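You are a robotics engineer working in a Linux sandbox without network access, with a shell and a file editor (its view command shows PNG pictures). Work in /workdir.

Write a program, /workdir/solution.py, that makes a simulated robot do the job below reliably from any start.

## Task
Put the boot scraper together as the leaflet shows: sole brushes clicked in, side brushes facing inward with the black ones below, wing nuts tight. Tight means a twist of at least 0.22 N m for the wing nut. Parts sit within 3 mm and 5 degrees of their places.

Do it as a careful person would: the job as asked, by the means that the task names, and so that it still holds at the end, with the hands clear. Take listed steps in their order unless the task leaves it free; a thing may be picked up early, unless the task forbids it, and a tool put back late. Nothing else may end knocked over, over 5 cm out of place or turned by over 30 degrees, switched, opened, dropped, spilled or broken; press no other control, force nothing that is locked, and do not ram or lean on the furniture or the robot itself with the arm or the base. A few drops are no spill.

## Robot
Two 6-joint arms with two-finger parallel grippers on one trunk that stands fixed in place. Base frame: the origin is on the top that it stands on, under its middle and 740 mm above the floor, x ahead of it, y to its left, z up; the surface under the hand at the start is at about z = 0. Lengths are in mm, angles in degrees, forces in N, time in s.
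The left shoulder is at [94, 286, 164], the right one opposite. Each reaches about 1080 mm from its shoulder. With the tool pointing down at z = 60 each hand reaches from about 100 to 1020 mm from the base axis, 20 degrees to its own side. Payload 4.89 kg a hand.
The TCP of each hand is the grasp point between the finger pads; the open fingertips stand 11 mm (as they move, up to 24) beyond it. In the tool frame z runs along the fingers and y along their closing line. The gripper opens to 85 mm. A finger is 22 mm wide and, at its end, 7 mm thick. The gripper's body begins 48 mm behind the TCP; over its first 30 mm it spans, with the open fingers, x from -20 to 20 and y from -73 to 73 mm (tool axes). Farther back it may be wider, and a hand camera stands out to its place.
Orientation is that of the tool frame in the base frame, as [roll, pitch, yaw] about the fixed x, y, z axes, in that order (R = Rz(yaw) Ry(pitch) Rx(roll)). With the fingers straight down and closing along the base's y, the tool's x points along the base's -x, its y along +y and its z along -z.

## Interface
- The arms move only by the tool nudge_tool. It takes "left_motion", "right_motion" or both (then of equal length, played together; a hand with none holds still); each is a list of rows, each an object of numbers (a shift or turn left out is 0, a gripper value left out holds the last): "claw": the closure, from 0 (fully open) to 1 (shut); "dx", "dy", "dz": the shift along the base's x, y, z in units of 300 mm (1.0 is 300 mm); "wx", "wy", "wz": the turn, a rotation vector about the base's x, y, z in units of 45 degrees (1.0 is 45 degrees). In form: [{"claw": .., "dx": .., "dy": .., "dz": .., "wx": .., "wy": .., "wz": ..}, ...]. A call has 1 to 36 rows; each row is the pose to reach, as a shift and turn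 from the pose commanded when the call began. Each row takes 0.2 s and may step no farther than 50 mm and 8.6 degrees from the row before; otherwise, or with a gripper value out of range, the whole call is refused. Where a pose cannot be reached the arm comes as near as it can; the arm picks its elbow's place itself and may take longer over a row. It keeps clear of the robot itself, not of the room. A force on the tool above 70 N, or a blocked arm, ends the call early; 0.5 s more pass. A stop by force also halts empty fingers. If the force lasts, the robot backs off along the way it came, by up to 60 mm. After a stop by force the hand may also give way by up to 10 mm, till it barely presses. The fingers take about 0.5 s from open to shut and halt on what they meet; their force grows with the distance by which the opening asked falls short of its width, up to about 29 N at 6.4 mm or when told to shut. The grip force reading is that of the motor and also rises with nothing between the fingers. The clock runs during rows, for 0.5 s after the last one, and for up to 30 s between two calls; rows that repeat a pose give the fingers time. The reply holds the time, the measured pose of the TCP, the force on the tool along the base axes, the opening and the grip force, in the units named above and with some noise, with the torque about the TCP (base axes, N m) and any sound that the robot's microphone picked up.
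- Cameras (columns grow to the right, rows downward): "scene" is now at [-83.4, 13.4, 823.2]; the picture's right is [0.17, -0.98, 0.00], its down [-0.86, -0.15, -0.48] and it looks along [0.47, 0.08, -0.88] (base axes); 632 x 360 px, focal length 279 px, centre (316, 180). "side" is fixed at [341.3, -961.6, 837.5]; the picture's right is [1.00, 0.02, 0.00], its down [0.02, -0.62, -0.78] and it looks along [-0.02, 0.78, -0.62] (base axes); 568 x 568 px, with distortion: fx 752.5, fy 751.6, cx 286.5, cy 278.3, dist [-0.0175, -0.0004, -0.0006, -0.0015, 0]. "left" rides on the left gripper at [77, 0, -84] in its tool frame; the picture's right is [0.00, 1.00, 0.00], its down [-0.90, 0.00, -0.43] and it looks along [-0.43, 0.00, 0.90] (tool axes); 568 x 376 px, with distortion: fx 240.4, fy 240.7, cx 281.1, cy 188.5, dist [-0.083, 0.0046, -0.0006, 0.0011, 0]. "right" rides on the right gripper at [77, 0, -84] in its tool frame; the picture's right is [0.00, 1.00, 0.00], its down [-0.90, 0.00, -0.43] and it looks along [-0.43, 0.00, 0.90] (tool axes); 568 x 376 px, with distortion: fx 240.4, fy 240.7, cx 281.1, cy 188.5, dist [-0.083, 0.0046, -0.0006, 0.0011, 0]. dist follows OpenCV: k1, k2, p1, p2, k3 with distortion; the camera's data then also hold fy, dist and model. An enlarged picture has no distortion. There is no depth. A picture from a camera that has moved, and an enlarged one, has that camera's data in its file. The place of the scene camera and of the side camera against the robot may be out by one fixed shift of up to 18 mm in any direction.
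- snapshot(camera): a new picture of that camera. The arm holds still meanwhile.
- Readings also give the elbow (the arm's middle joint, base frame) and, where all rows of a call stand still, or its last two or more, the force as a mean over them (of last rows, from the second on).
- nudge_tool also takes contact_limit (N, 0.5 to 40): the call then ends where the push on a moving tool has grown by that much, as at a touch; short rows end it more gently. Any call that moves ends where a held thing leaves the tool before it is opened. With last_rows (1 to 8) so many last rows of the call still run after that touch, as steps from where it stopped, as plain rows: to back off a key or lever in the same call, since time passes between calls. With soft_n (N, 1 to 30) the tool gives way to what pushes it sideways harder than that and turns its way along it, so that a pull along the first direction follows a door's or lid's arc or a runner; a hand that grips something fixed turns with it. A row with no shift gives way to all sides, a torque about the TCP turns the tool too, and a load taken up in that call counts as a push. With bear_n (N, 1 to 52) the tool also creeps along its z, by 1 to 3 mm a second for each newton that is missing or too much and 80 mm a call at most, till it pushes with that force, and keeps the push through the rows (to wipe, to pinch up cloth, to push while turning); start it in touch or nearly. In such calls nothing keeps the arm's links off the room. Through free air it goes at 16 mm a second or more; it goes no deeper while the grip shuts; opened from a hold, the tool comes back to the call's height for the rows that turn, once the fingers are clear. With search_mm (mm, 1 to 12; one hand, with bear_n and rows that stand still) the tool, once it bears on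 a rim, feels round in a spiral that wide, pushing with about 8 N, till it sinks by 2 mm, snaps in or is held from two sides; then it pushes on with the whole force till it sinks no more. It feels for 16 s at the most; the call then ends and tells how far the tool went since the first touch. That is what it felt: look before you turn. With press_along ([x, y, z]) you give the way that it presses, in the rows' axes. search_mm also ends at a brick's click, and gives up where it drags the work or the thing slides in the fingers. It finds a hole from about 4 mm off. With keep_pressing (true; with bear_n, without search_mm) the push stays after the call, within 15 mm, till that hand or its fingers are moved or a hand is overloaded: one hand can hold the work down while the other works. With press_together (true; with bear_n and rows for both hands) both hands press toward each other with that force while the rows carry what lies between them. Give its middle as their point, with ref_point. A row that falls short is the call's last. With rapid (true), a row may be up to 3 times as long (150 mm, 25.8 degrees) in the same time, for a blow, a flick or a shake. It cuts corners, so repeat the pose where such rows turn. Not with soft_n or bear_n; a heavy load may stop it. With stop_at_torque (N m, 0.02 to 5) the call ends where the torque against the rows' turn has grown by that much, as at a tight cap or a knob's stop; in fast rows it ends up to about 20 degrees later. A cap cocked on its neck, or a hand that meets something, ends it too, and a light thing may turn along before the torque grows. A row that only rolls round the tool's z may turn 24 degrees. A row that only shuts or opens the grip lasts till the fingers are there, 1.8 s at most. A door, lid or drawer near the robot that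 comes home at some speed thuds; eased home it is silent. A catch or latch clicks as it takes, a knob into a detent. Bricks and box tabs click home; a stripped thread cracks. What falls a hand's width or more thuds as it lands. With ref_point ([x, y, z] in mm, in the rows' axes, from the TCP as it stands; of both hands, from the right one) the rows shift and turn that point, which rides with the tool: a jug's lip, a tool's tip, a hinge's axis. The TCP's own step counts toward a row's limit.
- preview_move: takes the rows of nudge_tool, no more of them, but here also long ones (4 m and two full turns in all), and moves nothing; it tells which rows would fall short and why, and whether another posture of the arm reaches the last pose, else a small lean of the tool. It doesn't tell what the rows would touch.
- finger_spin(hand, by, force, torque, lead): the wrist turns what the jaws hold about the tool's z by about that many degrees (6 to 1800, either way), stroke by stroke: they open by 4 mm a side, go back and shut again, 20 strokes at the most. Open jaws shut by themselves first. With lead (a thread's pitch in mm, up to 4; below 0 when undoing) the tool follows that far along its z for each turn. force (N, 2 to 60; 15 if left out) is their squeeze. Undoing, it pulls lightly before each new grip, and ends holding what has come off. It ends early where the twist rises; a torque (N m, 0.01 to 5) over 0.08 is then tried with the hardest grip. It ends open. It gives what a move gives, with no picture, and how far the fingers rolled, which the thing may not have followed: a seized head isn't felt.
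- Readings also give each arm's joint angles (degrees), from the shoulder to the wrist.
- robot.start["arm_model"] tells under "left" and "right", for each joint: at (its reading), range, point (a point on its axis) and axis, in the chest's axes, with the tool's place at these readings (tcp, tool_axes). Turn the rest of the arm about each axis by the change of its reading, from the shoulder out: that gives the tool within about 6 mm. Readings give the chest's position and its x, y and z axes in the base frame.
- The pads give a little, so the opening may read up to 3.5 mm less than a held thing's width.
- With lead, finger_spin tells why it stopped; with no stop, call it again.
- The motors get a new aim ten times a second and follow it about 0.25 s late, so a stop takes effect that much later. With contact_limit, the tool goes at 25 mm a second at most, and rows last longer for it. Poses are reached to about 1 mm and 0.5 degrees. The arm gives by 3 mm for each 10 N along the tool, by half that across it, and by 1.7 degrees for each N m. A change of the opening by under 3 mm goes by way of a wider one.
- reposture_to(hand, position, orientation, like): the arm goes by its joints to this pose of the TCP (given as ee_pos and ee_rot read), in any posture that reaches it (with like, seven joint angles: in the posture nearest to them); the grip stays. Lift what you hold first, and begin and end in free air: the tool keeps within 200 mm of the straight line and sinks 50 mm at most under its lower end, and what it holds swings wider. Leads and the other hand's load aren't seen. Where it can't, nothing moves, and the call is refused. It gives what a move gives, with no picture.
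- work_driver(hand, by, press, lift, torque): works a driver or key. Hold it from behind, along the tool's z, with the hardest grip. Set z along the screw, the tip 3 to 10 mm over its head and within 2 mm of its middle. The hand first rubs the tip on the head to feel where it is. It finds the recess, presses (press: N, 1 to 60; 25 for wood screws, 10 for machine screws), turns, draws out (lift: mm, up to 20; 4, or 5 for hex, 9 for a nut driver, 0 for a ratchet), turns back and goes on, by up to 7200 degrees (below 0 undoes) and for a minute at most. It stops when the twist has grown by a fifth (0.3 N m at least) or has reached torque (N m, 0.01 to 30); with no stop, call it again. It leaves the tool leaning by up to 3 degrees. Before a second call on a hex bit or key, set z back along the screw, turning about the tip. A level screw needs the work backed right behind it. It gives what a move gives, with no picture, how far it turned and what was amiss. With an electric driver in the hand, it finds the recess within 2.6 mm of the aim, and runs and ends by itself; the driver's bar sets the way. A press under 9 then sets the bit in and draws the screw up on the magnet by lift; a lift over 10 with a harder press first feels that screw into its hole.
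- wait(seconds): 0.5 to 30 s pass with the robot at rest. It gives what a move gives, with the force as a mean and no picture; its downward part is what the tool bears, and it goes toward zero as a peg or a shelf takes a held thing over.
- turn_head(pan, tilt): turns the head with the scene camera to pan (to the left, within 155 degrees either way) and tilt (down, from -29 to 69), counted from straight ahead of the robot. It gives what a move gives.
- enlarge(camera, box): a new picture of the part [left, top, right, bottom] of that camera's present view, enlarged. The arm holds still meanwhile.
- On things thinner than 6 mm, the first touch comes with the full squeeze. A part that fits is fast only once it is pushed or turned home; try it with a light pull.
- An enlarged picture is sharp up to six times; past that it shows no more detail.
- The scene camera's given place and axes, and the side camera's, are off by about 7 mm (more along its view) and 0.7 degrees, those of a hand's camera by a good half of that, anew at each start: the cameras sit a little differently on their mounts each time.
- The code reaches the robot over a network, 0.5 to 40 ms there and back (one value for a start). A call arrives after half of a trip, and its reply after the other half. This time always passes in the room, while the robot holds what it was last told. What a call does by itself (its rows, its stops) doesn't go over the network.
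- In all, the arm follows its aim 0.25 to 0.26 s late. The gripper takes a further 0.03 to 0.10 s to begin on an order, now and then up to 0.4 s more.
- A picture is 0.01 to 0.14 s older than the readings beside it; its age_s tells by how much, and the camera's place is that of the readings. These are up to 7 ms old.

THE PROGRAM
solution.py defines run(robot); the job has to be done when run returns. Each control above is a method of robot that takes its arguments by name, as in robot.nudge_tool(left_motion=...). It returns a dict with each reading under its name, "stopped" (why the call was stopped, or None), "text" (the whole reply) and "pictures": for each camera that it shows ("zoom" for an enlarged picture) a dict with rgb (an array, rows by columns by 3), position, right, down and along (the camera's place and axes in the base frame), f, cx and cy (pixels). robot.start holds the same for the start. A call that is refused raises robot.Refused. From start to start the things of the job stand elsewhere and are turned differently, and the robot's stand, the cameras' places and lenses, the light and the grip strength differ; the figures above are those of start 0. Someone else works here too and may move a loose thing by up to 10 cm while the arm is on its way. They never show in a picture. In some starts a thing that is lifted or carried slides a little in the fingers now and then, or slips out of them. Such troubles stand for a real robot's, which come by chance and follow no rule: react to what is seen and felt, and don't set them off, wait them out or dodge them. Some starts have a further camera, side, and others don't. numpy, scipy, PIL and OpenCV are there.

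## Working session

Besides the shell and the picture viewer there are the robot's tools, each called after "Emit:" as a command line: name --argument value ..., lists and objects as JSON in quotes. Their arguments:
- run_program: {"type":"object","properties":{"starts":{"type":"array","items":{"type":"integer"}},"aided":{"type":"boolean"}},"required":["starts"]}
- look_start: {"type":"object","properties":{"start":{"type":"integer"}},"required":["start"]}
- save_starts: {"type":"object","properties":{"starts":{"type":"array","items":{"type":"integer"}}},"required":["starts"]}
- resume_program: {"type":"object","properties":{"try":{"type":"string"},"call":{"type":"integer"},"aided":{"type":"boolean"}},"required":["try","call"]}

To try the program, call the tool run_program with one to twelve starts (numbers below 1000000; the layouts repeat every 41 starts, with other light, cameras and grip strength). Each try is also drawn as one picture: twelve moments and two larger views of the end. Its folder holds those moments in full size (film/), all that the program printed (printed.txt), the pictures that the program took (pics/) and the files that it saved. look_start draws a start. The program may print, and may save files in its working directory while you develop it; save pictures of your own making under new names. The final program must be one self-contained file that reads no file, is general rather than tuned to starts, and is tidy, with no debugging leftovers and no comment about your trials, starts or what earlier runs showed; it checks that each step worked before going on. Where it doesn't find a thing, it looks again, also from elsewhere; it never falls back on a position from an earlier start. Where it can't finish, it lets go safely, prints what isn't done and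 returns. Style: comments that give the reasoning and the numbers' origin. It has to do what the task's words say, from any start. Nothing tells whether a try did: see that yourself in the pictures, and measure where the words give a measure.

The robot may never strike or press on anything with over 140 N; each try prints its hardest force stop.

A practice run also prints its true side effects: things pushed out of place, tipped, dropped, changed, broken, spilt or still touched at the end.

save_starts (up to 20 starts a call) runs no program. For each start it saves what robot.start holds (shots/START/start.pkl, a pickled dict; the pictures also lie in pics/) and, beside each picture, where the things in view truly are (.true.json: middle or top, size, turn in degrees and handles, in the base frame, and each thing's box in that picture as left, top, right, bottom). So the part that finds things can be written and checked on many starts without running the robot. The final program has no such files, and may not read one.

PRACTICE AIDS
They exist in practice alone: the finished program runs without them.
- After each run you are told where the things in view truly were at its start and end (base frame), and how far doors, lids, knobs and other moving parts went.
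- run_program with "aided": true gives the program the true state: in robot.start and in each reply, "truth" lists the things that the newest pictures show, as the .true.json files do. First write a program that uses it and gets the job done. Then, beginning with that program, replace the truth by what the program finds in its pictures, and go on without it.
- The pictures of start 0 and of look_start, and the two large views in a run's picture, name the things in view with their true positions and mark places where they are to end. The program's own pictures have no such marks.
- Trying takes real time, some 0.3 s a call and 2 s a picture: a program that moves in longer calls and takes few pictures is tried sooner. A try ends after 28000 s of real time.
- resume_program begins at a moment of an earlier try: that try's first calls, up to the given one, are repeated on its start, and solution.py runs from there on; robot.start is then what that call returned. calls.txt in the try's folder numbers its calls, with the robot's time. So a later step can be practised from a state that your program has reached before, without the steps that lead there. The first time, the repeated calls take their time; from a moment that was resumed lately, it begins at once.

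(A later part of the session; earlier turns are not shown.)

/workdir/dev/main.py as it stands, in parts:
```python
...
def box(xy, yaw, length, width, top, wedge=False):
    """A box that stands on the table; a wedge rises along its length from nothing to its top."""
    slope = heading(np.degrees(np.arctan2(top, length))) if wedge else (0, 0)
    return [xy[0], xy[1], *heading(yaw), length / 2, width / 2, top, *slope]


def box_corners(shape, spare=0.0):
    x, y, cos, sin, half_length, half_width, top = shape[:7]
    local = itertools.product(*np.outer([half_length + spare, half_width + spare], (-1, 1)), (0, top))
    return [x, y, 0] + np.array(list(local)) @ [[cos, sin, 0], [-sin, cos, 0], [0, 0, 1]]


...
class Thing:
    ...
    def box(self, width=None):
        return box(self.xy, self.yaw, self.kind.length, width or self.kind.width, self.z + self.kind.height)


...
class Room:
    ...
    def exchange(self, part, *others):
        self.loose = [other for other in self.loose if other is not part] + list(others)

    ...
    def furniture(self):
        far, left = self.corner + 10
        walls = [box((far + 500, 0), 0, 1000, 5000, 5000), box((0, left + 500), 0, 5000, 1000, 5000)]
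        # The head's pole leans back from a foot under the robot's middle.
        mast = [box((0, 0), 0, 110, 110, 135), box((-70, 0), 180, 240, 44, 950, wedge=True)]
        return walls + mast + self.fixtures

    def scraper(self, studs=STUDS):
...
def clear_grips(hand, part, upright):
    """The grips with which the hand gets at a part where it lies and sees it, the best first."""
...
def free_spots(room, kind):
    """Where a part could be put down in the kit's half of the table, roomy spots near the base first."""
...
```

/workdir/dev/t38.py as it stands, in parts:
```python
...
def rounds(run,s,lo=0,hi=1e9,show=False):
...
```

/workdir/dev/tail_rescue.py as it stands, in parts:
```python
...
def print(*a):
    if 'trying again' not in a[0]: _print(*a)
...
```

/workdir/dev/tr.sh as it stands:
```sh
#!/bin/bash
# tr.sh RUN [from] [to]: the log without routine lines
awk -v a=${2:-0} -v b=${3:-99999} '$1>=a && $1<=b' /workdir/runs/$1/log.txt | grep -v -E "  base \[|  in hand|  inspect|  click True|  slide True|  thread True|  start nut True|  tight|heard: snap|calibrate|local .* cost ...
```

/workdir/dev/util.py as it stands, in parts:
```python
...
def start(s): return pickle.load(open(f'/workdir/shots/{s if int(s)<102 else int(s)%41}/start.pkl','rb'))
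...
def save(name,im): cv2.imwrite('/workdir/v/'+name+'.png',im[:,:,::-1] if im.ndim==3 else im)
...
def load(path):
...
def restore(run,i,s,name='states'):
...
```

```bash
cd /workdir; ls runs | tail -30; cat src/p6_find.py
```

```text
024_start44
024_start45
024_start46
024_start53
024_start54
024_start57
025_start123
025_start124
025_start125
025_start126
025_start127
025_start128
025_start129
025_start130
025_start131
025_start132
025_start133
025_start134
026_start135
026_start136
026_start137
026_start138
026_start139
026_start140
026_start141
026_start142
026_start165
026_start167
026_start171
026_start172


# ---------------------------------------------------------------- finding things by their colours

def ramp(value, low, high):
    return np.clip((value - low) / (high - low), 0, 1)


def surfaces(plan):
    """How much each cell looks like each material, 0 to 1.

    Red and blue tint against the table's, as measured: wood 0.16, -0.18; yellow bristles 0.13, -0.6;
    brass 0.2, -0.75; steel -0.05, 0.16; paper -0.04, 0.12; the base -0.26, 0.05; red bristles 0.2 to
    0.7, -0.2. Bristles that are black or red are also darker than any shadow.
    """
    bare = plan.tint[plan.seen & (norm(plan.tint[..., :2]) < 0.08) & (plan.tint[..., 2] > -1.2)]
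    here = np.median(bare, 0) if len(bare) > 0.1 * plan.seen.size else 0  # the light differs from place to place
    red, blue, light = np.moveaxis((plan.tint - here) * ~plan.glare[..., None], -1, 0)
    dark, golden, green = ramp(light, -0.8, -1.15), ramp(blue, -0.3, -0.45), ramp(red, -0.12, -0.19)
    table = ramp(np.hypot(red, blue), 0.09, 0.045) * ramp(light, -1.6, -1.2)
    wood = ramp(red, 0.06, 0.11) * ramp(red, 0.32, 0.26) * (1 - golden) * ramp(light, -1.4, -1.0)
    return {"table": table,
            "green": green * ramp(blue, 0.2, 0.14),
            "ground": np.maximum(table, green),
            "gap": 0.4 + 0.6 * np.maximum(table, green),  # may hold a neighbour's side, seen at a slant
            "grey": ramp(blue - red, 0.05, 0.14) * (1 - green) * ramp(light, -1.3, -1.0),
            "wood": wood,
            "woodless": 1 - 0.7 * wood,
            "golden": golden * ramp(red, 0.42, 0.3),
            "brass": golden * ramp(red, 0.42, 0.3) * ramp(red, 0.12, 0.17),
            "black": dark * ramp(red, 0.15, 0.06) * (1 - green),
            "red": dark * ramp(red, 0.06, 0.16) * ramp(blue, -0.6, -0.4),
            "filled": 1 - table}


def grid(xs, ys):
    return np.array(list(itertools.product(xs, ys)), float)


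def spread(half, count):
    return np.linspace(-half, half, count)


def ring(radius, count=12):
    return radius * heading(np.arange(count) * 360 / count)


def frame(half_length, half_width, count):
    return np.r_[grid(spread(half_length, count), (-half_width, half_width)),
                 grid((-half_length, half_length), spread(half_width * 0.6, count))]


def both_sides(*points):
    return np.r_[points, np.multiply(points, (-1, 1))]


def side_brush_pattern(bristles):
    return 24, 360, [(bristles, grid(spread(68, 9), (4, 13, 22))), ("wood", grid(spread(74, 8), (-23, -13, -4))),
                     ("gap", np.r_[grid((-85, 85), (-20, -6, 10)), grid(spread(60, 4), (-34, 34))])]


def upturned_brush_pattern(bristles):
    return 46, 180, [(bristles, grid(spread(68, 9), (-6, 0, 6))), ("gap", frame(86, 21, 4)),
                     ("woodless", grid(spread(60, 5), (-24, -32))), ("woodless", grid(spread(60, 5), (24, 32)))]


BRUSH_BACK_PATTERN = 53, 180, [("wood", grid(spread(72, 10), (-9, 0, 9))), ("gap", frame(85, 20, 4))]
# For each kind: the height at which it is looked for, the turn after which it looks the same, and
# the places in its own frame that have to show a certain material.
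PATTERNS = {
    BASE: (13, 180, [("green", frame(115, 94, 7)), ("filled", grid(spread(90, 4), spread(70, 4))),
                     ("table", frame(129, 107, 7))]),
    BLACK: side_brush_pattern("black"),
    YELLOW: side_brush_pattern("golden"),
    SOLE: (28, 180, [("red", grid(spread(57, 9), (-12, 0, 12))), ("gap", frame(74, 26, 4))]),
    BAR: (42, 180, [("grey", grid(spread(62, 14), (0,))), ("ground", grid(spread(55, 5), (-13,))),
                    ("ground", grid(spread(55, 5), (13,))), ("ground", grid((-72, 72, -80, 80), (0,)))]),
    NUT: (13, 180, [("golden", ring(5.5, 8)), ("golden", grid((-16, -12, 12, 16), (0,))),
                    ("ground", np.r_[grid((-16, 16), (-10, 10)), grid((0,), (-15, 15)), grid((-28, 28), (0,))])]),
    SLEEVE: (28, 0, [("grey", ring(6.5)), ("ground", ring(14))]),
    LYING[SOLE]: (30, 360, [("red", grid(spread(55, 9), (3, 9, 15))), ("wood", grid(spread(60, 8), (-15, -10, -5))),
                            ("gap", frame(74, 26, 4))]),
    UPSIDE_DOWN[SOLE]: (36, 180, [("wood", grid(spread(58, 9), (-14, 0, 14))), ("gap", frame(72, 24, 4))]),
    UPSIDE_DOWN[BLACK]: BRUSH_BACK_PATTERN,
    UPSIDE_DOWN[YELLOW]: BRUSH_BACK_PATTERN,
    LYING[BLACK]: upturned_brush_pattern("black"),
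    LYING[YELLOW]: upturned_brush_pattern("golden"),
    LYING[BAR]: (12, 180, [("grey", grid(spread(60, 9), (-17, -6, 6, 17))), ("ground", grid(spread(55, 5), (-26,))),
                           ("ground", grid(spread(55, 5), (26,))), ("ground", grid((-70, 70), (-12, 12)))]),
    # The flanks of a lying sleeve mirror the table, which leaves a grey stripe 12 wide.
    LYING[SLEEVE]: (14, 180, [("grey", grid((-3.5, 0, 3.5), spread(12, 7))), ("ground", grid((-12, 12), spread(11, 3))),
                              ("ground", grid((-3, 3), (-17, 17)))]),
    LYING[NUT]: (7, 360, [("golden", grid((-5, 0, 5), (-9, -4))),
                          ("golden", both_sides((11, -1), (14, 3), (17, 5), (15, 7))),
                          ("ground", both_sides((3, 8), (14, -9), (19, -4), (24, 5), (15, 14), (4, -17)))]),
}
# A match is the product of a pattern's shares. Below these, other things can match as well as parts.
SURE_MATCH = dict.fromkeys(PATTERNS, 0.65) | {
    BASE: 0.55, BLACK: 0.5, YELLOW: 0.5, NUT: 0.68, UPSIDE_DOWN[NUT]: 0.68,
    BAR: 0.8, LYING[BAR]: 0.8, BAR_ON_END: 0.8, SLEEVE: 0.88, LYING[SLEEVE]: 0.85}
LEAST_MATCH = 0.3
# The bar's ends look like sleeves, and one brush's wood like another's.
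LOOK_ALIKES = {SLEEVE: [BAR], LYING[SLEEVE]: [BAR],
               **{UPSIDE_DOWN[kind]: [SOLE, BLACK, YELLOW] for kind in (SOLE, BLACK, YELLOW)}}


def find(kind, pictures, centre, reach, taken, z=0.0, astray=False):
    """Things of a kind with their middle within reach of a point, to a few mm, the best first.

    Places inside the boxes of taken are left out. A thing astray may have anything else round it,
    and all pictures that see a place have a say in how it looks.
    """
    height, period, pattern = PATTERNS[kind]
    cell = float(np.clip(min(kind.length, kind.width) / 12, 1.5, 4))
    half = reach + 0.8 * kind.length + 20
    groups = [[picture] for picture in pictures] if astray else [pictures]
    plans = [Plan(group, centre - half, centre + half, z + height, cell) for group in groups]
    plan, views, votes = plans[0], sum(plan.seen for plan in plans), [(surfaces(plan), plan.seen) for plan in plans]
    shows = {name: np.float32(sum(vote[name] * seen for vote, seen in votes) / np.maximum(views, 1)
                              + 0.3 * (views == 0)) for name in votes[0][0]}  # what is hidden may be anything
    if kind.standing is NUT and z > 60:  # up there it has to stand out from the yellow bristles
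        shows["golden"] = shows["brass"]
    own = shows[pattern[0][0]]
    if astray:
        shows["ground"], shows["gap"] = 1 - own, 1 - 0.6 * own

    def match(places, yaws):
        """The score at each place for each yaw."""
        scores = 1.0
        for name, points in pattern:
            at = (places[:, None, None] + points @ about_z(yaws)[:, :2, :2].swapaxes(1, 2) - plan.low) / cell
            shares = cv2.remap(shows[name], at.reshape(len(places), -1, 2).astype(np.float32),
                               None, cv2.INTER_LINEAR)
            scores = scores * shares.reshape(at.shape[:-1]).mean(-1)
        return scores

    size = int(min(kind.width, 100) / cell) | 1
    likely = (cv2.blur(own * (views > 0), (size, size)) > 0.12) & (norm(plan.xy - centre) < reach)
    if kind.standing in (SLEEVE, BAR):  # steel parts stand in the open, unlike the like-coloured paper
        likely &= cv2.blur(shows["ground"], (3 * size, 3 * size)) > 0.45
    if kind is BAR:
        likely &= shows["grey"] > 0.6
    spacing = 1 if kind is SLEEVE else 2
    places = plan.xy[::spacing, ::spacing][likely[::spacing, ::spacing]]
    places = places[box_distance(on_table(places) + height * UP / 4, taken) > 0]
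    yaw_step = 300 * spacing * cell / 2.5 / max(kind.length, kind.width)
    yaws = np.arange(0, period or 1, yaw_step)
    if not len(places):
        return []
    scores = np.concatenate([match(chunk, yaws) for chunk in np.array_split(places, len(places) // 500 + 1)])
    found = []
    while scores.max() > LEAST_MATCH / 2 and len(found) < 8:
        place, yaw = np.unravel_index(scores.argmax(), scores.shape)
        around = places[place] + grid(spread(4 * cell, 13), spread(4 * cell, 13))
        turns = yaws[yaw] + spread(yaw_step, 9) * bool(period)
        fine = match(around, turns)
        weights = np.maximum(fine - 0.93 * fine.max(), 0)  # the middle of a flat top
        thing = Thing(kind, weights.sum(1) @ around / weights.sum(), weights.sum(0) @ turns / weights.sum(),
                      z, float(fine.max()), astray)
        scores[box_distance(on_table(places), [thing.box()]) < kind.width / 2] = 0
        scores[place] = 0
        found.append(thing)
    return sorted((thing for thing in found if thing.score > LEAST_MATCH), key=lambda thing: -thing.score)


def sure_parts(room):
    return [part for part in room.loose if part.score > SURE_MATCH[part.kind] and not part.astray]


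def trust(room, part):
    """A part that is seen, its score weighed by where it is.

    It counts less at a place that has fooled the eye or had its colour from the start, and more
    at an empty place of its own, where a stud and fences hide much of it.
    """
    material = PATTERNS[part.kind][2][0][0]
    doubts = near(part.xy, [other.xy for other in room.let_downs], 12)
    doubts += 1.5 * (near(part.xy, room.foreign.get(material, []), 25) > 10)
    doubts -= any(place.holds(part, room.base) for place in room.empty_places())
    return replace(part, score=min(part.score * 0.7 ** doubts, 1))


def find_astray(room, kind, pictures, centre, reach, levels=(0,)):
    """Parts of a kind, whichever way up, the best first. Views from several sides agree on their level."""
    others = sure_parts(room)
    solids = room.scraper(studs=()) + [part.box() for part in others]

    def masked(picture, twins):
        picture = copy.copy(picture)
        for shape in room.scraper() + [part.box() for part in others]:
            picture.hide(box_corners(shape, 1), shape[6] - 8)
        for part in others + [place.on(room.base) for place in room.filled]:
            if part.kind in twins:
                picture.hide(box_corners(part.box(NUT.length if part.kind is NUT else None), 3))
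        return picture

    def highest_rest(xy, within):
        """Nothing floats: how high the things near a point reach."""
        shapes = room.scraper() + solids + room.clutter
        tops = [shape[6] for shape in shapes if box_distance(on_table(xy), [shape]) < within]
        return max(tops + [36 * (near(xy, room.foreign["filled"], within) > 0)])

    found = []
    for variant in [variant for variant in PATTERNS if variant.standing is kind]:
        views = [masked(picture, (kind, *LOOK_ALIKES.get(variant, ()))) for picture in pictures]
        half = max(variant.length, variant.width) / 2
        for z in [z for z in levels if z < highest_rest(centre, reach + half) + 6]:
            taken = room.furniture() + [shape for shape in solids if shape[6] > z + 10]
            found += [trust(room, part) for part in find(variant, views, centre, reach, taken, z, astray=True)
                      if z < highest_rest(part.xy, half) + 6
                      and box_distance(part.spine(), room.furniture()).min() > variant.width / 3]
    best = sort_out(found, lambda kind: 3)
    for part in best:  # the middle of the levels that fit about as well
        same = [other for other in found if other.kind is part.kind and norm(other.xy - part.xy) < kind.width / 2]
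        weights = np.maximum([other.score - 0.9 * part.score for other in same], 0)
        middle = np.average([np.r_[other.xy, other.z] for other in same], 0, weights)
        part.xy, part.z = middle[:2], middle[2] * (middle[2] > 5)
    return best


def easels(plan):
    """Wedges for the leaflets, which lean back on easels that reach to the table's far edge."""
    far = plan.xy[..., 0].max()
    paper = (plan.tint[..., 1] - plan.tint[..., 0] > 0.085) & (plan.xy[..., 0] > far - 260)
    paper[:, -1] = paper[0] = True  # closes the printed figures that the plan's border cuts
    wedges = []
    for patch in plan.patches(ndimage.binary_fill_holes(paper), 60, 10000):
        rows = np.unique(patch[:, 1])
        fronts = np.array([patch[patch[:, 1] == y, 0].min() for y in rows])
        at_front = fronts < np.percentile(fronts, 20) + 25  # farther back, the sheet hides more than it covers
        rows, fronts = rows[at_front], fronts[at_front]
        slope = theilslopes(fronts, rows)[0] if np.ptp(rows) > 300 else 0.0
        yaw = -np.degrees(np.arctan(slope))
        # The sheet is 420 wide and rises 265 over 193; the plan may end before its right side does.
        right, left = min(rows.min(), rows.max() - 420), rows.max()
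        front = np.array([np.median(fronts - slope * rows) + slope * (left + right) / 2, (left + right) / 2])
        wedges.append(box(front + (193 / 2 - plan.cell) * heading(yaw), yaw, 193, left - right + 6, 265, wedge=True))
        wedges.append(box(front + 220 * heading(yaw), yaw, 60, left - right + 6, 265))
    return wedges


def clutter(plan, known):
    """Boxes round the other strongly coloured things, taken to be as high as the highest part."""
    other = (norm(plan.tint[..., :2]) > 0.2) | (plan.tint[..., 2] < -1.5)
    leaflets = plan.xy[..., 0].max() - 180  # beyond this, colours are those of the printed figures
    patches = [patch for patch in plan.patches(other, 5, 100)
               if np.median(box_distance(on_table(patch), known)) > 12 and patch[:, 0].min() < leaflets]
    shapes = [cv2.minAreaRect(patch.astype(np.float32)) for patch in patches]
    return [box(middle, yaw, size[0] + 4, size[1] + 4, 42) for middle, size, yaw in shapes]


def sort_out(candidates, wanted):
    """The likeliest things that don't overlap, as many as are wanted of a kind."""
    def rank(thing):  # a bit of a big thing can pass for a small one, but not the other way round
        return 0.3 * thing.astray - thing.score - thing.kind.standing.width / 100

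    kept = []
    for thing in sorted(candidates, key=rank):
        kind = thing.kind.standing
        free = all(box_distance(on_table(thing.xy), [other.box()]) > kind.width / 3 for other in kept)
        if free and sum(other.kind.standing is kind for other in kept) < wanted(kind):
            kept.append(thing)
    return kept
```

```bash
cd /workdir; W=170 dev/tr.sh 026_start142 | sed -n 1,70p
```

```text
 73 65 survey [740. 536.] 22 [] 15
 73 65 PICK left sole bru (214 -270 z0 y17) 0.80 o 52 cost 24.87
 79 101 T pick_up : the sole brush needs another grip
 81 105 PICK right sole bru (475 438 z0 y15) 0.96 o 52 cost 36
 100 161 PUT sole bru (145 6 z0 y90) 1.00
 100 161 PICK right sole bru (145 6 z0 y90) 1.00 o 52 cost 0
 115 185 DROP A sole brush [145. 6. 179.6 0.3 35. 89. ]
 116 186 ! ['heard: thud'] None
 119 191 T fit : the sole brush has slipped out of the fingers
 119 191 search sole brush [145.1 6.2]
 127 199 round [145.1 6.2] 120 ['*U.sole b (96 19 z0 y103) 0.98 t-e [1. 0.7] dz 0.0 yaw -0.0 tilt 180']
 127 199 known ['sole bru (168 -259 z0 y15) 1.00', '*U.sole b (96 19 z0 y103) 0.98']
 127 199 CLOSE *U.sole b (96 19 z0 y103) 0.98
 135 215 round [95.9 19.2] 45 ['*U.sole b (95 20 z0 y103) 0.92 t-e [0. 0.4] dz 0.0 yaw 0.2 tilt 180']
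 135 215 PICK left *U.sole b (95 20 z0 y103) 0.92 o 56 cost 104.19
 151 260 PUT *U.sole b (145 6 z0 y90) 1.00
 151 260 CLOSE *U.sole b (145 6 z0 y90) 1.00
 160 274 round [145. 6.] 45 ['*U.sole b (150 6 z0 y86) 0.98 t-e [ 0.3 -0.6] dz 0.0 yaw -0.5 tilt 180']
 160 274 PICK left *U.sole b (150 6 z0 y86) 0.98 o 52 cost -100
 177 327 PUT *L.sole b (120 231 z0 y0) 1.00
 177 327 CLOSE *L.sole b (120 231 z0 y0) 1.00
 188 342 round [120. 231.] 45 ['*L.sole b (120 234 z0 y0) 0.98 t-e [-0.2 -1. ] dz 0.0 yaw -0.0 tilt 96']
 188 342 PICK left *L.sole b (120 234 z0 y0) 0.98 o 52 cost 66
 208 415 T put_down : there is no room to put the sole brush down
 212 430 ! [] stopped in row 14 (left hand): the held thing left the tool; the commanded pose is now the measured one
 213 432 T put_down : the sole brush has slipped out of the fingers
 213 432 search sole brush [289. 29.6]
 221 441 round [289. 29.6] 120 ['*L.sole b (336 -30 z10 y118) 0.90 t-e [-1.3 -1.1] dz 3.0 yaw 0.4 tilt 96']
 221 441 known ['sole bru (168 -259 z0 y15) 1.00', '*L.sole b (336 -30 z10 y118) 0.90']
 221 441 CLOSE *L.sole b (336 -30 z10 y118) 0.90
 229 458 round [336.4 -30.3] 45 ['*L.sole b (337 -31 z12 y118) 0.96 t-e [-1. -1.1] dz 0.6 yaw 0.1 tilt 96']
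 229 458 PICK left *L.sole b (337 -31 z12 y118) 0.96 o 52 cost 70.19
 243 511 PUT *L.sole b (370 406 z0 y315) 1.00
 243 511 CLOSE *L.sole b (370 406 z0 y315) 1.00
 252 521 round [370. 406.] 45 ['*L.sole b (370 409 z0 y315) 0.95 t-e [ 0.3 -0.4] dz 0.0 yaw -0.1 tilt 96']
 252 521 PICK left *L.sole b (370 409 z0 y315) 0.95 o 52 cost 12
 265 567 PUT *L.sole b (420 406 z0 y225) 1.00
 265 567 CLOSE *L.sole b (420 406 z0 y225) 1.00
 273 574 round [420. 406.] 45 ['*L.sole b (421 405 z0 y225) 0.94 t-e [0.3 0.2] dz 0.0 yaw 0.1 tilt 96']
 273 574 PICK left *L.sole b (421 405 z0 y225) 0.94 o 52 cost 12
 285 616 PUT *L.sole b (420 406 z0 y225) 1.00
 285 616 CLOSE *L.sole b (420 406 z0 y225) 1.00
 293 626 round [420. 406.] 45 ['*L.sole b (422 405 z0 y225) 0.89 t-e [ 0.2 -0.5] dz 0.0 yaw -0.2 tilt 96']
 293 626 PICK left *L.sole b (422 405 z0 y225) 0.89 o 52 cost 12
 304 667 PUT *L.sole b (420 406 z0 y225) 1.00
 304 667 CLOSE *L.sole b (420 406 z0 y225) 1.00
 312 674 round [420. 406.] 45 ['*L.sole b (423 406 z0 y226) 0.94 t-e [ 0.6 -0.4] dz 0.0 yaw -0.6 tilt 96']
 312 674 PICK left *L.sole b (423 406 z0 y226) 0.94 o 52 cost 12
 324 716 PUT *L.sole b (420 406 z0 y225) 1.00
 324 716 CLOSE *L.sole b (420 406 z0 y225) 1.00
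 332 722 round [420. 406.] 45 ['*L.sole b (422 405 z0 y225) 0.93 t-e [-0. -0.] dz 0.0 yaw 0.4 tilt 96']
 332 722 PICK left *L.sole b (422 405 z0 y225) 0.93 o 52 cost 12
 343 761 PUT *L.sole b (420 406 z0 y225) 1.00
 343 761 CLOSE *L.sole b (420 406 z0 y225) 1.00
 351 768 round [420. 406.] 45 ['*L.sole b (422 403 z0 y225) 0.94 t-e [ 0.2 -0.6] dz 0.0 yaw -0.3 tilt 96']
 351 768 PICK left *L.sole b (422 403 z0 y225) 0.94 o 52 cost 12
 364 809 PUT *L.sole b (420 406 z0 y225) 1.00
 364 809 CLOSE *L.sole b (420 406 z0 y225) 1.00
 372 817 round [420. 406.] 45 ['*L.sole b (421 405 z0 y225) 0.94 t-e [0.5 0.1] dz 0.0 yaw 0.0 tilt 96']
 372 817 PICK left *L.sole b (421 405 z0 y225) 0.94 o 52 cost 12
 383 857 PUT *L.sole b (420 406 z0 y225) 1.00
 383 857 CLOSE *L.sole b (420 406 z0 y225) 1.00
 391 864 round [420. 406.] 45 ['*L.sole b (421 406 z0 y225) 0.94 t-e [ 0.3 -0.2] dz 0.0 yaw -0.3 tilt 96']
 391 864 PICK left *L.sole b (421 406 z0 y225) 0.94 o 52 cost 12
 402 902 PUT *L.sole b (420 406 z0 y225) 1.00
 402 902 CLOSE *L.sole b (420 406 z0 y225) 1.00
 410 909 round [420. 406.] 45 ['*L.sole b (421 405 z0 y225) 0.94 t-e [ 0. -0.3] dz 0.0 yaw 0.1 tilt 96']
 410 909 PICK left *L.sole b (421 405 z0 y225) 0.94 o 52 cost 12
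 419 940 ! ['heard: thud'] stopped in row 11 (left hand): the held thing left the tool; the commanded pose is now the measured one
 420 941 T put_down : the sole brush has slipped out of the fingers
```

```bash
cd /workdir; W=170 dev/tr.sh 026_start141 | tail -40; echo; W=170 dev/tr.sh 026_start136 | tail -30
```

```text
 700 1457 CLOSE *L.scrape (154 311 z0 y69) 0.93
 708 1474 round [154.1 311.1] 45 ['*L.scrape (154 311 z0 y68) 0.95 t-e [ 1. -0.8] dz 0.0 yaw 0.5 tilt 90']
 708 1474 SHOVE False *L.scrape (154 311 z0 y68) 0.95
 708 1474 T advance : no scraper bar can be got at
 708 1474 search scraper bar [153.9 311.3]
 716 1490 round [153.9 311.3] 120 ['*L.scrape (154 311 z0 y69) 0.92 t-e [ 1.4 -0.6] dz 0.0 yaw 0.4 tilt 90']
 716 1490 known ['*L.scrape (154 311 z0 y69) 0.92']
 716 1490 CLOSE *L.scrape (154 311 z0 y69) 0.92
 724 1508 round [153.9 310.9] 45 ['*L.scrape (154 311 z0 y69) 0.95 t-e [ 1. -1.] dz 0.0 yaw 0.4 tilt 90']
 724 1508 SHOVE False *L.scrape (154 311 z0 y69) 0.95
 724 1508 T advance : no scraper bar can be got at
 724 1508 search scraper bar [153.7 311.4]
 732 1525 round [153.7 311.4] 120 ['*L.scrape (154 311 z0 y69) 0.93 t-e [ 1.2 -0.5] dz 0.0 yaw 0.2 tilt 90']
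 732 1525 known ['*L.scrape (154 311 z0 y69) 0.93']
 732 1525 CLOSE *L.scrape (154 311 z0 y69) 0.93
 740 1544 round [154.1 311.1] 45 ['*L.scrape (154 311 z0 y69) 0.94 t-e [ 1. -1.] dz 0.0 yaw 0.3 tilt 90']
 740 1544 SHOVE False *L.scrape (154 311 z0 y69) 0.94
 740 1544 T advance : no scraper bar can be got at
 740 1544 search scraper bar [153.7 311.4]
 748 1562 round [153.7 311.4] 120 ['*L.scrape (154 311 z0 y69) 0.93 t-e [ 1.2 -0.3] dz 0.0 yaw 0.1 tilt 90']
 748 1562 known ['*L.scrape (154 311 z0 y69) 0.93']
 748 1562 CLOSE *L.scrape (154 311 z0 y69) 0.93
 756 1580 round [154.3 311. ] 45 ['*L.scrape (154 311 z0 y69) 0.96 t-e [ 0.9 -1. ] dz 0.0 yaw 0.3 tilt 90']
 756 1580 SHOVE False *L.scrape (154 311 z0 y69) 0.96
 756 1580 T advance : no scraper bar can be got at
 756 1580 search scraper bar [153.8 311.5]
 764 1598 round [153.8 311.5] 120 ['*L.scrape (154 311 z0 y69) 0.93 t-e [ 1.2 -0.4] dz 0.0 yaw 0.2 tilt 90']
 764 1598 known ['*L.scrape (154 311 z0 y69) 0.93']
 764 1598 CLOSE *L.scrape (154 311 z0 y69) 0.93
 772 1616 round [154.2 311. ] 45 ['*L.scrape (154 311 z0 y69) 0.95 t-e [ 1.2 -1. ] dz 0.0 yaw 0.2 tilt 90']
 772 1616 SHOVE False *L.scrape (154 311 z0 y69) 0.95
 772 1616 T advance : no scraper bar can be got at
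 772 1616 search scraper bar [153.6 311.3]
 780 1633 round [153.6 311.3] 120 ['*L.scrape (154 311 z0 y69) 0.93 t-e [ 1.1 -0.2] dz 0.0 yaw 0.1 tilt 90']
 780 1633 known ['*L.scrape (154 311 z0 y69) 0.93']
 780 1633 CLOSE *L.scrape (154 311 z0 y69) 0.93
 788 1651 round [154.4 311.1] 45 ['*L.scrape (154 311 z0 y69) 0.95 t-e [ 1.2 -1. ] dz 0.0 yaw 0.3 tilt 90']
 788 1651 SHOVE False *L.scrape (154 311 z0 y69) 0.95
 788 1651 T advance : no scraper bar can be got at
 789 1663 END cpu 609.13 real 3585.05 pics 320

 763 1422 CLOSE *sleeve (387 178 z0 y0) 0.66
 771 1434 round [386.7 177.9] 45 []
 771 1434 T look_closely : the sleeve is not where it seemed to be
 771 1434 search sleeve [386.7 177.9]
 779 1448 round [386.7 177.9] 120 ['*sleeve (331 159 z6 y0) 0.55 t-e [4.6 1.6] dz 1.0 yaw 0.0 tilt 90']
 788 1466 round [285.2 75.6] 170 ['*sleeve (330 157 z6 y0) 0.53 t-e [6.2 4.2] dz 1.0 yaw 0.0 tilt 90', '*sleeve (255 170 z66 y0) 0.51 true-est [81.5 -9. ] dz -59.0 yaw 0.
 797 1491 known ['*sleeve (257 194 z0 y0) 0.63']
 797 1491 CLOSE *sleeve (257 194 z0 y0) 0.63
 805 1500 round [257.4 193.8] 45 []
 805 1500 T look_closely : the sleeve is not where it seemed to be
 805 1500 search sleeve [257.4 193.8]
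 814 1514 round [257.4 193.8] 120 ['*sleeve (347 168 z74 y0) 0.56 t-e [11.4 -1.1] dz -61.3 yaw 0.0 tilt 0', '*sleeve (330 161 z9 y0) 0.52 true-est [5.7 0.2] dz -1.6 yaw 0
 823 1532 round [285.2 75.6] 170 ['*sleeve (330 157 z6 y0) 0.52 t-e [6. 4.] dz 1.0 yaw 0.0 tilt 90', '*sleeve (256 171 z66 y0) 0.50 true-est [ 79.6 -10.2] dz -59.0 yaw 0.
 848 1579 known ['*sleeve (541 42 z0 y0) 0.55']
 848 1579 CLOSE *sleeve (541 42 z0 y0) 0.55
 857 1596 round [540.7 41.5] 45 []
 857 1596 T look_closely : the sleeve is not where it seemed to be
 857 1596 search sleeve [540.7 41.5]
 865 1605 round [540.7 41.5] 120 []
 873 1616 round [285.2 75.6] 170 ['*L.sleeve (331 160 z11 y125) 0.52 t-e [-2.3 -4.7] dz 1.0 yaw -24.9 tilt 90', '*sleeve (257 172 z66 y0) 0.50 true-est [ 79.1 -11.3] dz -
 901 1673 known ['*sleeve (541 -485 z0 y0) 0.57']
 901 1673 CLOSE *sleeve (541 -485 z0 y0) 0.57
 910 1691 round [ 541.3 -485.3] 45 []
 910 1691 T look_closely : the sleeve is not where it seemed to be
 910 1691 search sleeve [ 541.3 -485.3]
 918 1705 round [ 541.3 -485.3] 120 []
 926 1721 round [285.2 75.6] 170 ['*sleeve (341 152 z30 y0) 0.58 t-e [-5.2 9.3] dz -23.0 yaw 0.0 tilt 90', '*sleeve (257 172 z66 y0) 0.50 true-est [ 78.9 -10.8] dz -59.0 
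 952 1765 known ['*sleeve (341 152 z30 y0) 0.58']
 952 1765 ENOUGH
 952 1765 END cpu 455.15 real 3509.63 pics 365
```

```bash
cd /workdir/dev; cat > t50.py <<'E'
from util import *; import main as M, itertools, time, pickle
np.set_printoptions(precision=1,suppress=True,linewidth=200)
R=pickle.load(open('/workdir/runs/026_start142/rounds.pkl','rb'))
print([r['n'] for r in R])
i=[k for k,r in enumerate(R) if r['n']==265][0]
room,H,d=restore('026_start142',i,142,'rounds')
print(room.base.xy,room.base.yaw,len(room.clutter),[ (h.shunned) for h in H])
part=[p for p in room.loose if p.astray][0]; print(part)
for h in H: print([(g.cost,g.local) for g in M.clear_grips(h,part,False)[:3]])
room.exchange(part)
sp=M.free_spots(room,part.kind); print(len(sp),[(s.xy,s.yaw) for s in sp])
import matplotlib; matplotlib.use('Agg'); import matplotlib.pyplot as plt
def draw(room,name,extra=()):
    plt.figure(figsize=(11,7))
    for b,c in [(b,'k') for b in room.furniture()]+[(b,'g') for b in room.scraper()]+[(b,'r') for b in room.clutter]+[(p.box(),'b') for p in room.loose]+[(p.box(),'y') for p in extra]:
        q=M.box_corners(b)[[0,2,6,4,0]]; plt.plot(-q[:,1],q[:,0],c)
    plt.xlim(-620,700); plt.ylim(-100,800); plt.gca().set_aspect(1); plt.tight_layout(); plt.savefig('/workdir/v/'+name+'.png',dpi=80)
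draw(room,'a',sp)
E
python3 t50.py
```

```text
[119, 127, 151, 177, 213, 221, 243, 265, 285, 304, 324, 343, 364, 383, 402, 420, 428, 450, 471, 490, 509, 528, 547, 568]
[303.2  70.3] 273.35471790147136 26 [[], []]
Thing(kind=Kind(name='sole brush', length=130, width=36, height=36, opening=52, tips=5.0, tipped_from=Kind(name='sole brush', length=130, width=36, height=36, opening=52, tips=5.0, tipped_from=None)), xy=array([420., 406.]), yaw=225, z=0.0, score=1.0, astray=True)
[(12, array([ 3.1, -0. , 27.7,  0. , 12. ,  0. ])), (12, array([  3.1,  -0. ,  27.7,   0. ,  12. , 180. ])), (21, array([ 3.1, -0. , 27.7,  0. , 12. ,  0. ]))]
[(12, array([  3.1,  -0. ,  27.7,   0. ,  12. , 180. ])), (21, array([  3.1,  -0. ,  27.7,   0. ,  12. , 180. ])), (24, array([  6.1,  -0. ,  28.7,   0. ,  24. , 180. ]))]
122 [(array([120., 206.]), 45), (array([120., 206.]), 90), (array([120., 231.]), 90), (array([120., 256.]), 90), (array([145., 206.]), 90), (array([120., 281.]), 135), (array([120., 281.]), 90), (array([145., 206.]), 45), (array([120., 181.]), 45), (array([120., 256.]), 135), (array([120., 231.]), 0), (array([120., 306.]), 90), (array([120., 231.]), 45), (array([120., 181.]), 135), (array([120., 156.]), 45), (array([145., 231.]), 90), (array([120., 331.]), 90), (array([145., 256.]), 0), (array([120., 256.]), 0), (array([145., 231.]), 0), (array([170., 231.]), 45), (array([120., 206.]), 135), (array([120., 356.]), 90), (array([120., 231.]), 135), (array([145., 231.]), 45), (array([120., 381.]), 90), (array([370., 431.]), 135), (array([145., 281.]), 135), (array([120., 381.]), 45), (array([145., 256.]), 135), (array([420., 431.]), 0), (array([120., 406.]), 45), (array([445., 431.]), 45), (array([445., 431.]), 0), (array([445., 406.]), 0), (array([120., 406.]), 90), (array([470.,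 431.]), 135), (array([470., 431.]), 0), (array([470., 406.]), 0), (array([420., 431.]), 45), (array([120., 431.]), 45), (array([120., 431.]), 90), (array([420., 406.]), 0), (array([395., 431.]), 135), (array([395., 431.]), 90), (array([495., 406.]), 0), (array([495., 431.]), 0), (array([495., 431.]), 135), (array([120., 306.]), 135), (array([520., 406.]), 0), (array([545., 406.]), 0), (array([520., 431.]), 0), (array([520., 431.]), 135), (array([520., 431.]), 90), (array([120., 431.]), 0), (array([570., 406.]), 0), (array([420., 406.]), 45), (array([545., 431.]), 135), (array([545., 431.]), 0), (array([545., 431.]), 45), (array([445., 431.]), 135), (array([470., 406.]), 135), (array([545., 431.]), 90), (array([520., 431.]), 45), (array([595., 406.]), 0), (array([570., 431.]), 0), (array([570., 431.]), 45), (array([570., 431.]), 135), (array([470., 431.]), 45), (array([545., 381.]), 0), (array([420., 431.]), 135), (array([570., 381.]), 0), (array([395., 431.]), 0), (array([370., 406.]), 135), (array([495., 406.]), 135), (array([120., 406.]), 0), (array([145., 406.]), 45), (array([620., 406.]), 0), (array([570., 431.]), 90), (array([595., 431.]), 45), (array([595., 431.]), 135), (array([595., 431.]), 0), (array([120., 356.]), 45), (array([495., 431.]), 90), (array([395., 406.]), 0), (array([420., 431.]), 90), (array([145., 381.]), 45), (array([595., 381.]), 0), (array([145., 431.]), 45), (array([520., 406.]), 135), (array([145., 406.]), 0), (array([620., 431.]), 135), (array([620., 431.]), 45), (array([620., 431.]), 0), (array([345., 431.]), 135), (array([495., 431.]), 45), (array([545., 406.]), 45), (array([595., 431.]), 90), (array([120., 431.]), 135), (array([645., 431.]), 135), (array([645., 431.]), 45), (array([545., 406.]), 135), (array([445., 406.]), 45), (array([620.,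 381.]), 0), (array([395., 431.]), 45), (array([145., 431.]), 90), (array([570., 406.]), 45), (array([620., 431.]), 90), (array([ 145., -344.]), 0), (array([645., 406.]), 0), (array([570., 406.]), 135), (array([ 120., -344.]), 0), (array([645., 381.]), 0), (array([595., 406.]), 45), (array([645., 431.]), 0), (array([645., 431.]), 90), (array([595., 406.]), 135), (array([620., 406.]), 45), (array([620., 406.]), 135), (array([ 170., -344.]), 45), (array([645., 406.]), 45), (array([645., 406.]), 135)]Traceback (most recent call last):
  File "/workdir/dev/t50.py", line 12, in <module>
    import matplotlib; matplotlib.use('Agg'); import matplotlib.pyplot as plt
    ^^^^^^^^^^^^^^^^^
ModuleNotFoundError: No module named 'matplotlib'
```

```bash
cd /workdir/dev; cat >> util.py <<'E'

def draw(room,name,extra=(),k=.8):
    import main as M
    im=np.full((int(900*k),int(1450*k),3),255,np.uint8)
    def px(q): return np.int32(np.c_[(620-q[:,1])*k,(800-q[:,0])*k])
    for b,c in [(p.box(),(230,230,120)) for p in extra]+[(b,(0,0,0)) for b in room.furniture()]+[(b,(0,150,0)) for b in room.scraper()]+[(b,(255,0,0)) for b in room.clutter]+[(p.box(),(0,0,255)) for p in room.loose]:
        cv2.polylines(im,[px(M.box_corners(b)[[0,2,6,4]])],True,c,1)
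    for y in(286,-286): cv2.circle(im,tuple(px(np.array([[0,y]]))[0]),int(64*k),(0,0,0))
    if name: save(name,im)
    return im
E
sed -i '/^import matplotlib/,/plt.xlim/d; s/print(len(sp),.*/print(len(sp))/' t50.py; python3 t50.py >/dev/null; python3 -c "
import pickle
s=pickle.load(open('/workdir/shots/19/start.pkl','rb')); print(s['arm_model']['left']['point'][0], s['chest position'])"; ls /workdir/runs/026_start142
```

```text
[60.0, 420.0, 0.0] [0.0, 0.1, 164.3]
all.txt
calls.txt
data.pkl
film
film.png
log.txt
pics
printed.txt
rounds.pkl
solution.py
states.pkl
```

View /workdir/v/a.png

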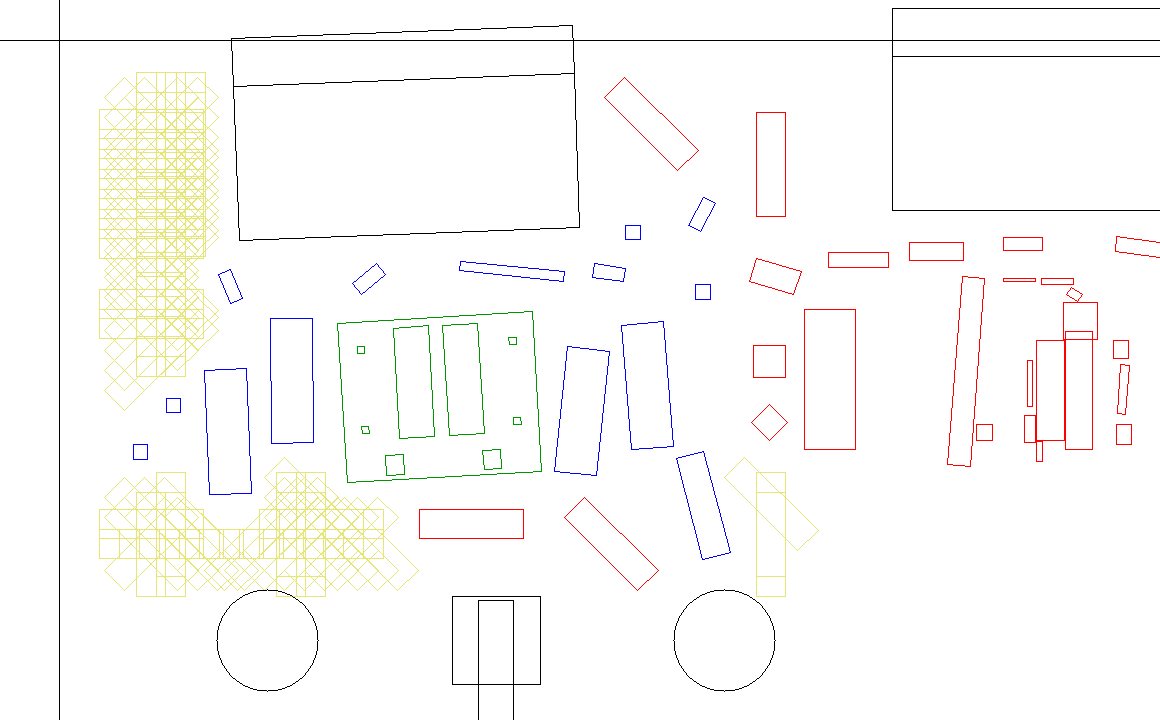

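```bash
cd /workdir; awk '$1>=186 && $1<=213' runs/026_start142/all.txt | sed -E 's/ +/ /g' | cut -c1-210
```

```text
 186 340.7 l r12 [185.0, 81.2, 201.3] [172.4, -11.5, 140.6] F [-0.6, 0.1, -0.5] M [0.01, 0.05, -0.03] w 44.1 
 187 342.2 l r5 [108.8, 125.5, 179.3] [154.4, -23.8, 125.5] F [0.2, -0.3, 0.7] M [0.0, 0.01, -0.02] w 44.1 
 188 342 round [120. 231.] 45 ['*L.sole b (120 234 z0 y0) 0.98 true-est [-0.2 -1. ] dz 0.0 yaw -0.0 tilt 96']
 188 342 PICK left *L.sole b (120 234 z0 y0) 0.98 local [38.8 -0. 29.1 0. 36. 0. ] open 52 cost 66
 189 349.6 l r7 [183.1, 80.4, 199.7] [172.4, -20.6, 151.1] F [-0.4, -0.3, -0.3] M [-0.02, 0.01, 0.0] w 51.9 
 190 352.9 l r14 [158.0, 233.6, 181.5] [179.7, -35.6, -180.0] F [0.2, 0.6, 0.6] M [0.04, -0.01, 0.01] w 51.9 
 191 358.4 l r17 {'contact_limit': 7.0} [159.2, 235.1, 68.0] [179.9, -36.2, -179.7] F [-0.2, 0.3, 0.4] M [0.02, 0.02, 0.01] w 51.9 
 192 359.1 l r1 [158.5, 234.4, 69.2] [179.9, -36.2, -179.7] F [-0.4, -0.3, 0.4] M [0.02, 0.02, 0.0] w 51.9 
 193 361.9 l r9 {'contact_limit': 4} [159.8, 233.5, 28.3] [-179.7, -35.9, 179.6] F [0.0, -0.6, -0.5] M [0.0, 0.0, -0.01] w 51.9 
 194 363.3 l r1 [159.9, 233.4, 28.5] [-179.7, -35.9, 179.6] F [-0.1, -0.6, 0.9] M [-0.03, 0.02, 0.0] w 36.3 
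 195 364.6 l r4 {'contact_limit': 12} [159.3, 233.4, 36.8] [-179.7, -35.9, 179.6] F [0.5, -1.2, -0.1] M [-0.04, -0.04, 0.03] w 36.3 
 196 367.2 l r8 {'contact_limit': 7.0} [189.2, 233.4, 53.3] [-179.7, -35.8, 179.6] F [0.0, 0.3, -0.4] M [0.01, -0.05, -0.03] w 36.3 
 197 370.3 l r13 [188.0, 231.4, 176.9] [-179.5, -35.2, 179.9] F [1.5, -1.3, -5.5] M [-0.17, -0.46, 0.2] w 36.3 
 198 374.7 l r16 [143.1, -9.3, 177.2] [180.0, -36.0, 90.0] F [-1.1, 0.9, 0.3] M [-0.02, -0.05, -0.03] w 36.3 
 199 379.4 l r20 {'contact_limit': 4} [146.3, -9.1, 85.3] [179.9, -36.0, 90.1] F [-0.5, -0.4, -0.2] M [0.03, -0.01, -0.01] w 36.3 stopped in row 13 (left hand): the force on the tool changed by as much as was a
 200 382.3 l r12 [147.3, -7.9, 179.5] [179.9, -35.9, 90.1] F [-0.4, 0.8, -0.5] M [0.0, -0.01, 0.0] w 36.3 
 201 387.8 l r19 [146.5, -115.4, 200.5] [180.0, -14.1, 157.5] F [0.9, -0.4, -1.2] M [-0.05, -0.04, 0.01] w 36.3 
 202 392.2 l r19 [147.8, -116.8, 180.4] [-179.6, -35.9, -135.2] F [-0.7, -0.5, -1.1] M [-0.01, -0.03, 0.01] w 36.3 
 203 396.9 l r20 {'contact_limit': 4} [149.2, -116.0, 85.2] [179.8, -36.0, -134.8] F [-0.8, -0.3, -1.1] M [-0.07, 0.01, -0.02] w 36.3 stopped in row 13 (left hand): the force on the tool changed by as much as w
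 204 399.8 l r12 [148.0, -114.4, 180.7] [179.8, -35.9, -134.8] F [0.1, 0.0, -0.9] M [0.04, 0.0, 0.0] w 36.3 
 205 405.1 l r20 [458.3, -187.8, 177.7] [169.8, -5.9, 106.5] F [-0.4, 0.0, -0.8] M [-0.02, -0.01, -0.01] w 36.3 
 206 407.6 l r10 [616.8, -221.3, 182.8] [179.6, -35.7, 45.4] F [0.3, -0.2, -0.1] M [0.0, 0.0, 0.01] w 36.3 
 207 412.2 l r20 {'contact_limit': 4} [616.9, -221.6, 93.0] [179.8, -36.2, 44.9] F [-0.4, -0.5, 1.5] M [0.03, -0.01, 0.02] w 36.3 stopped in row 12 (left hand): the force on the tool changed by as much as was a
 208 415.1 l r12 [615.4, -220.6, 179.7] [-179.6, -35.9, 45.0] F [-0.7, -0.2, -0.5] M [-0.04, 0.01, 0.02] w 36.3 
 208 415 TROUBLE in put_down : there is no room to put the sole brush down
 209 418.4 l r9 [557.1, -347.4, 179.5] [179.7, -36.3, 0.0] F [-0.3, 1.1, -0.9] M [-0.02, 0.02, 0.03] w 36.3 
 210 422.9 l r20 {'contact_limit': 4} [557.4, -343.0, 93.3] [180.0, -36.0, -0.1] F [0.0, -0.1, 0.5] M [0.0, -0.1, -0.01] w 36.3 stopped in row 12 (left hand): the force on the tool changed by as much as was ask
 211 425.8 l r12 [556.1, -342.6, 179.4] [180.0, -35.8, -0.1] F [0.0, 0.4, -1.2] M [-0.02, 0.03, 0.03] w 36.3 
 212 430.4 l r20 [268.2, -3.9, 180.4] [179.9, -26.3, 58.7] F [-1.0, -0.1, -0.3] M [-0.01, -0.01, 0.0] w 0.0 stopped in row 14 (left hand): the held thing left the tool; the commanded pose is now the measured on
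 212 430 ! [] stopped in row 14 (left hand): the held thing left the tool; the commanded pose is now the measured one
 213 431.5 l r3 [268.4, -4.4, 180.5] [180.0, -26.4, 58.7] F [0.9, 0.0, -0.6] M [0.0, -0.01, 0.0] w 0.0 
 213 432 TROUBLE in put_down : the sole brush has slipped out of the fingers
 213 432 search sole brush [289. 29.6]
```

```bash
cd /workdir; W=170 dev/tr.sh 026_start141 | grep -v -E "CLOSE|known|search|FITTED" | sed -n 1,60p
```

```text
 73 70 survey [736. 836.] 14 [] 15
 73 70 PULL [284. 388.4]
 73 70 PICK left black si (207 594 z0 y164) 0.78 o 66 cost 14.02
 89 129 PUT black si (170 181 z0 y45) 1.00
 89 129 pulled [284. 388.4]
 89 129 PULL [284. 388.4]
 108 158 pulled [310.2 420.3]
 108 158 PICK left sole bru (254 687 z0 y7) 0.92 o 52 cost 0
 116 181 DROP B sole brush [332.2 448.3 182.1 -0.2 -0. 12. ]
 117 182 ! ['heard: thud'] None
 119 184 T fit : the sole brush has slipped out of the fingers
 127 192 round [332. 449.4] 120 ['*sole bru (333 454 z15 y11) 0.97 t-e [-0.5 -2.7] dz 5.4 yaw 0.7 tilt 0']
 135 209 round [332.9 453.8] 45 ['*sole bru (332 453 z15 y12) 0.98 t-e [ 0.2 -2.3] dz 4.5 yaw 0.4 tilt 0']
 135 209 PICK left *sole bru (332 453 z15 y12) 0.98 o 52 cost 40.61
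 147 252 PUT *sole bru (220 631 z0 y0) 1.00
 157 264 round [220. 631.] 45 ['*sole bru (219 631 z0 y-0) 0.97 t-e [ 0.9 -0.4] dz 0.0 yaw 0.2 tilt 0']
 157 264 PICK left sole bru (219 631 z0 y-0) 0.97 o 52 cost 0
 186 313 PICK left sole bru (233 10 z0 y-1) 0.96 o 52 cost 20.70
 194 333 DROP A sole brush [232.8 10.1 180.4 35.1 -0.8 -1.2]
 195 335 ! ['heard: thud'] None
 198 339 T fit : the sole brush has slipped out of the fingers
 206 346 round [233.5 10.4] 120 ['*U.sole b (221 87 z0 y151) 0.96 t-e [ 1.6 -0.1] dz 0.0 yaw -0.5 tilt 180', '*U.sole b (245 38 z25 y93) 0.37 true-est [50.8 22.5] dz -25.
 214 358 round [221.3 87.1] 45 ['*U.sole b (220 89 z0 y150) 0.96 t-e [-0.3 1. ] dz 0.0 yaw -0.5 tilt 180']
 214 358 PICK left *U.sole b (220 89 z0 y150) 0.96 o 52 cost 30
 228 405 PUT *U.sole b (220 631 z0 y0) 1.00
 237 418 round [220. 631.] 45 ['*U.sole b (219 631 z0 y-0) 0.96 t-e [ 0. -0.2] dz 0.0 yaw -1.0 tilt 180']
 237 418 PICK left *U.sole b (219 631 z0 y-0) 0.96 o 52 cost -100
 257 477 PUT *L.sole b (120 706 z0 y90) 1.00
 266 493 round [120. 706.] 45 ['*U.sole b (84 704 z0 y91) 0.98 t-e [0.1 0.4] dz 0.0 yaw -0.3 tilt 180']
 274 509 round [ 84.4 703.9] 45 ['*U.sole b (83 704 z0 y91) 0.98 t-e [ 0. -0.5] dz 0.0 yaw -0.4 tilt 180']
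 274 509 PICK left *U.sole b (83 704 z0 y91) 0.98 o 52 cost -100
 286 546 PUT *L.sole b (120 706 z0 y90) 1.00
 294 561 round [120. 706.] 45 ['*L.sole b (115 704 z0 y90) 0.75 t-e [ 1.5 -1.8] dz 0.0 yaw 0.4 tilt 96']
 294 561 PICK left *L.sole b (115 704 z0 y90) 0.75 o 52 cost -100
 306 600 PUT *sole bru (120 706 z0 y90) 1.00
 315 616 round [120. 706.] 45 ['*sole bru (119 706 z0 y91) 0.95 t-e [0.5 0.4] dz 0.0 yaw 0.5 tilt 0']
 315 616 PICK left sole bru (119 706 z0 y91) 0.95 o 52 cost 0
 343 663 PICK right scraper (441 368 z0 y97) 1.00 o 30 cost 34.91
 360 694 DROP B scraper bar [264. 412.2 181.4 0. -0.3 80.6]
 361 695 ! ['heard: thud'] None
 363 698 T fit : the scraper bar has slipped out of the fingers
 375 720 round [264.2 412. ] 120 []
 383 738 round [310.4 420. ] 170 ['*L.scrape (166 317 z18 y71) 0.52 t-e [-8.1 8.4] dz -18.0 yaw -1.9 tilt 90']
 411 795 round [154.5 310.9] 45 ['*L.scrape (155 312 z0 y69) 0.96 t-e [0.4 0.3] dz 0.0 yaw 0.3 tilt 90']
 411 795 SHOVE False *L.scrape (155 312 z0 y69) 0.96
 411 795 PICK left black si (170 181 z0 y45) 1.00 o 66 cost 0
 427 840 PUT black si (470 381 z0 y90) 1.00
 436 854 round [155.1 311.5] 45 ['*L.scrape (154 311 z0 y69) 0.96 t-e [ 1. -0.7] dz 0.0 yaw 0.5 tilt 90']
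 436 854 SHOVE False *L.scrape (154 311 z0 y69) 0.96
 436 854 T advance : no scraper bar can be got at
 444 873 round [154. 311.3] 120 ['*L.scrape (154 311 z0 y69) 0.93 t-e [ 1.1 -0.4] dz 0.0 yaw 0.2 tilt 90']
 452 890 round [154.2 311.1] 45 ['*L.scrape (154 311 z0 y69) 0.95 t-e [ 1.2 -1.1] dz 0.0 yaw 0.3 tilt 90']
 452 890 SHOVE False *L.scrape (154 311 z0 y69) 0.95
 452 890 T advance : no scraper bar can be got at
 460 906 round [153.5 311.2] 120 ['*L.scrape (154 311 z0 y69) 0.94 t-e [ 1. -0.3] dz 0.0 yaw 0.1 tilt 90']
 468 925 round [154.4 311.2] 45 ['*L.scrape (154 311 z0 y69) 0.95 t-e [ 1.3 -1. ] dz 0.0 yaw 0.3 tilt 90']
 468 925 SHOVE False *L.scrape (154 311 z0 y69) 0.95
 468 925 T advance : no scraper bar can be got at
 476 944 round [153.6 311.2] 120 ['*L.scrape (154 311 z0 y69) 0.94 t-e [ 0.9 -0.4] dz 0.0 yaw -0.1 tilt 90']
 484 962 round [154.4 311.3] 45 ['*L.scrape (153 311 z0 y69) 0.96 t-e [ 1.4 -1.2] dz 0.0 yaw 0.2 tilt 90']
```

```bash
cd /workdir/dev; cat > t51.py <<'E'
from util import *; import main as M, itertools, time, pickle
np.set_printoptions(precision=1,suppress=True,linewidth=200)
R=pickle.load(open('/workdir/runs/026_start141/rounds.pkl','rb'))
i=[k for k,r in enumerate(R) if r['n']==700][0]
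room,H,d=restore('026_start141',i,141,'rounds')
print(room.base.xy,room.base.yaw,len(room.clutter),[ (h.shunned) for h in H], H[0].arm.shoulder)
part=[p for p in room.loose if p.astray][0]; print(part.xy)
draw(room,'a',[part])
E
python3 t51.py
```

```text
[310.4 420. ] 263.8519766430617 15 [[], []] [ 60.  419.9 164. ]
[154.1 311.1]
```

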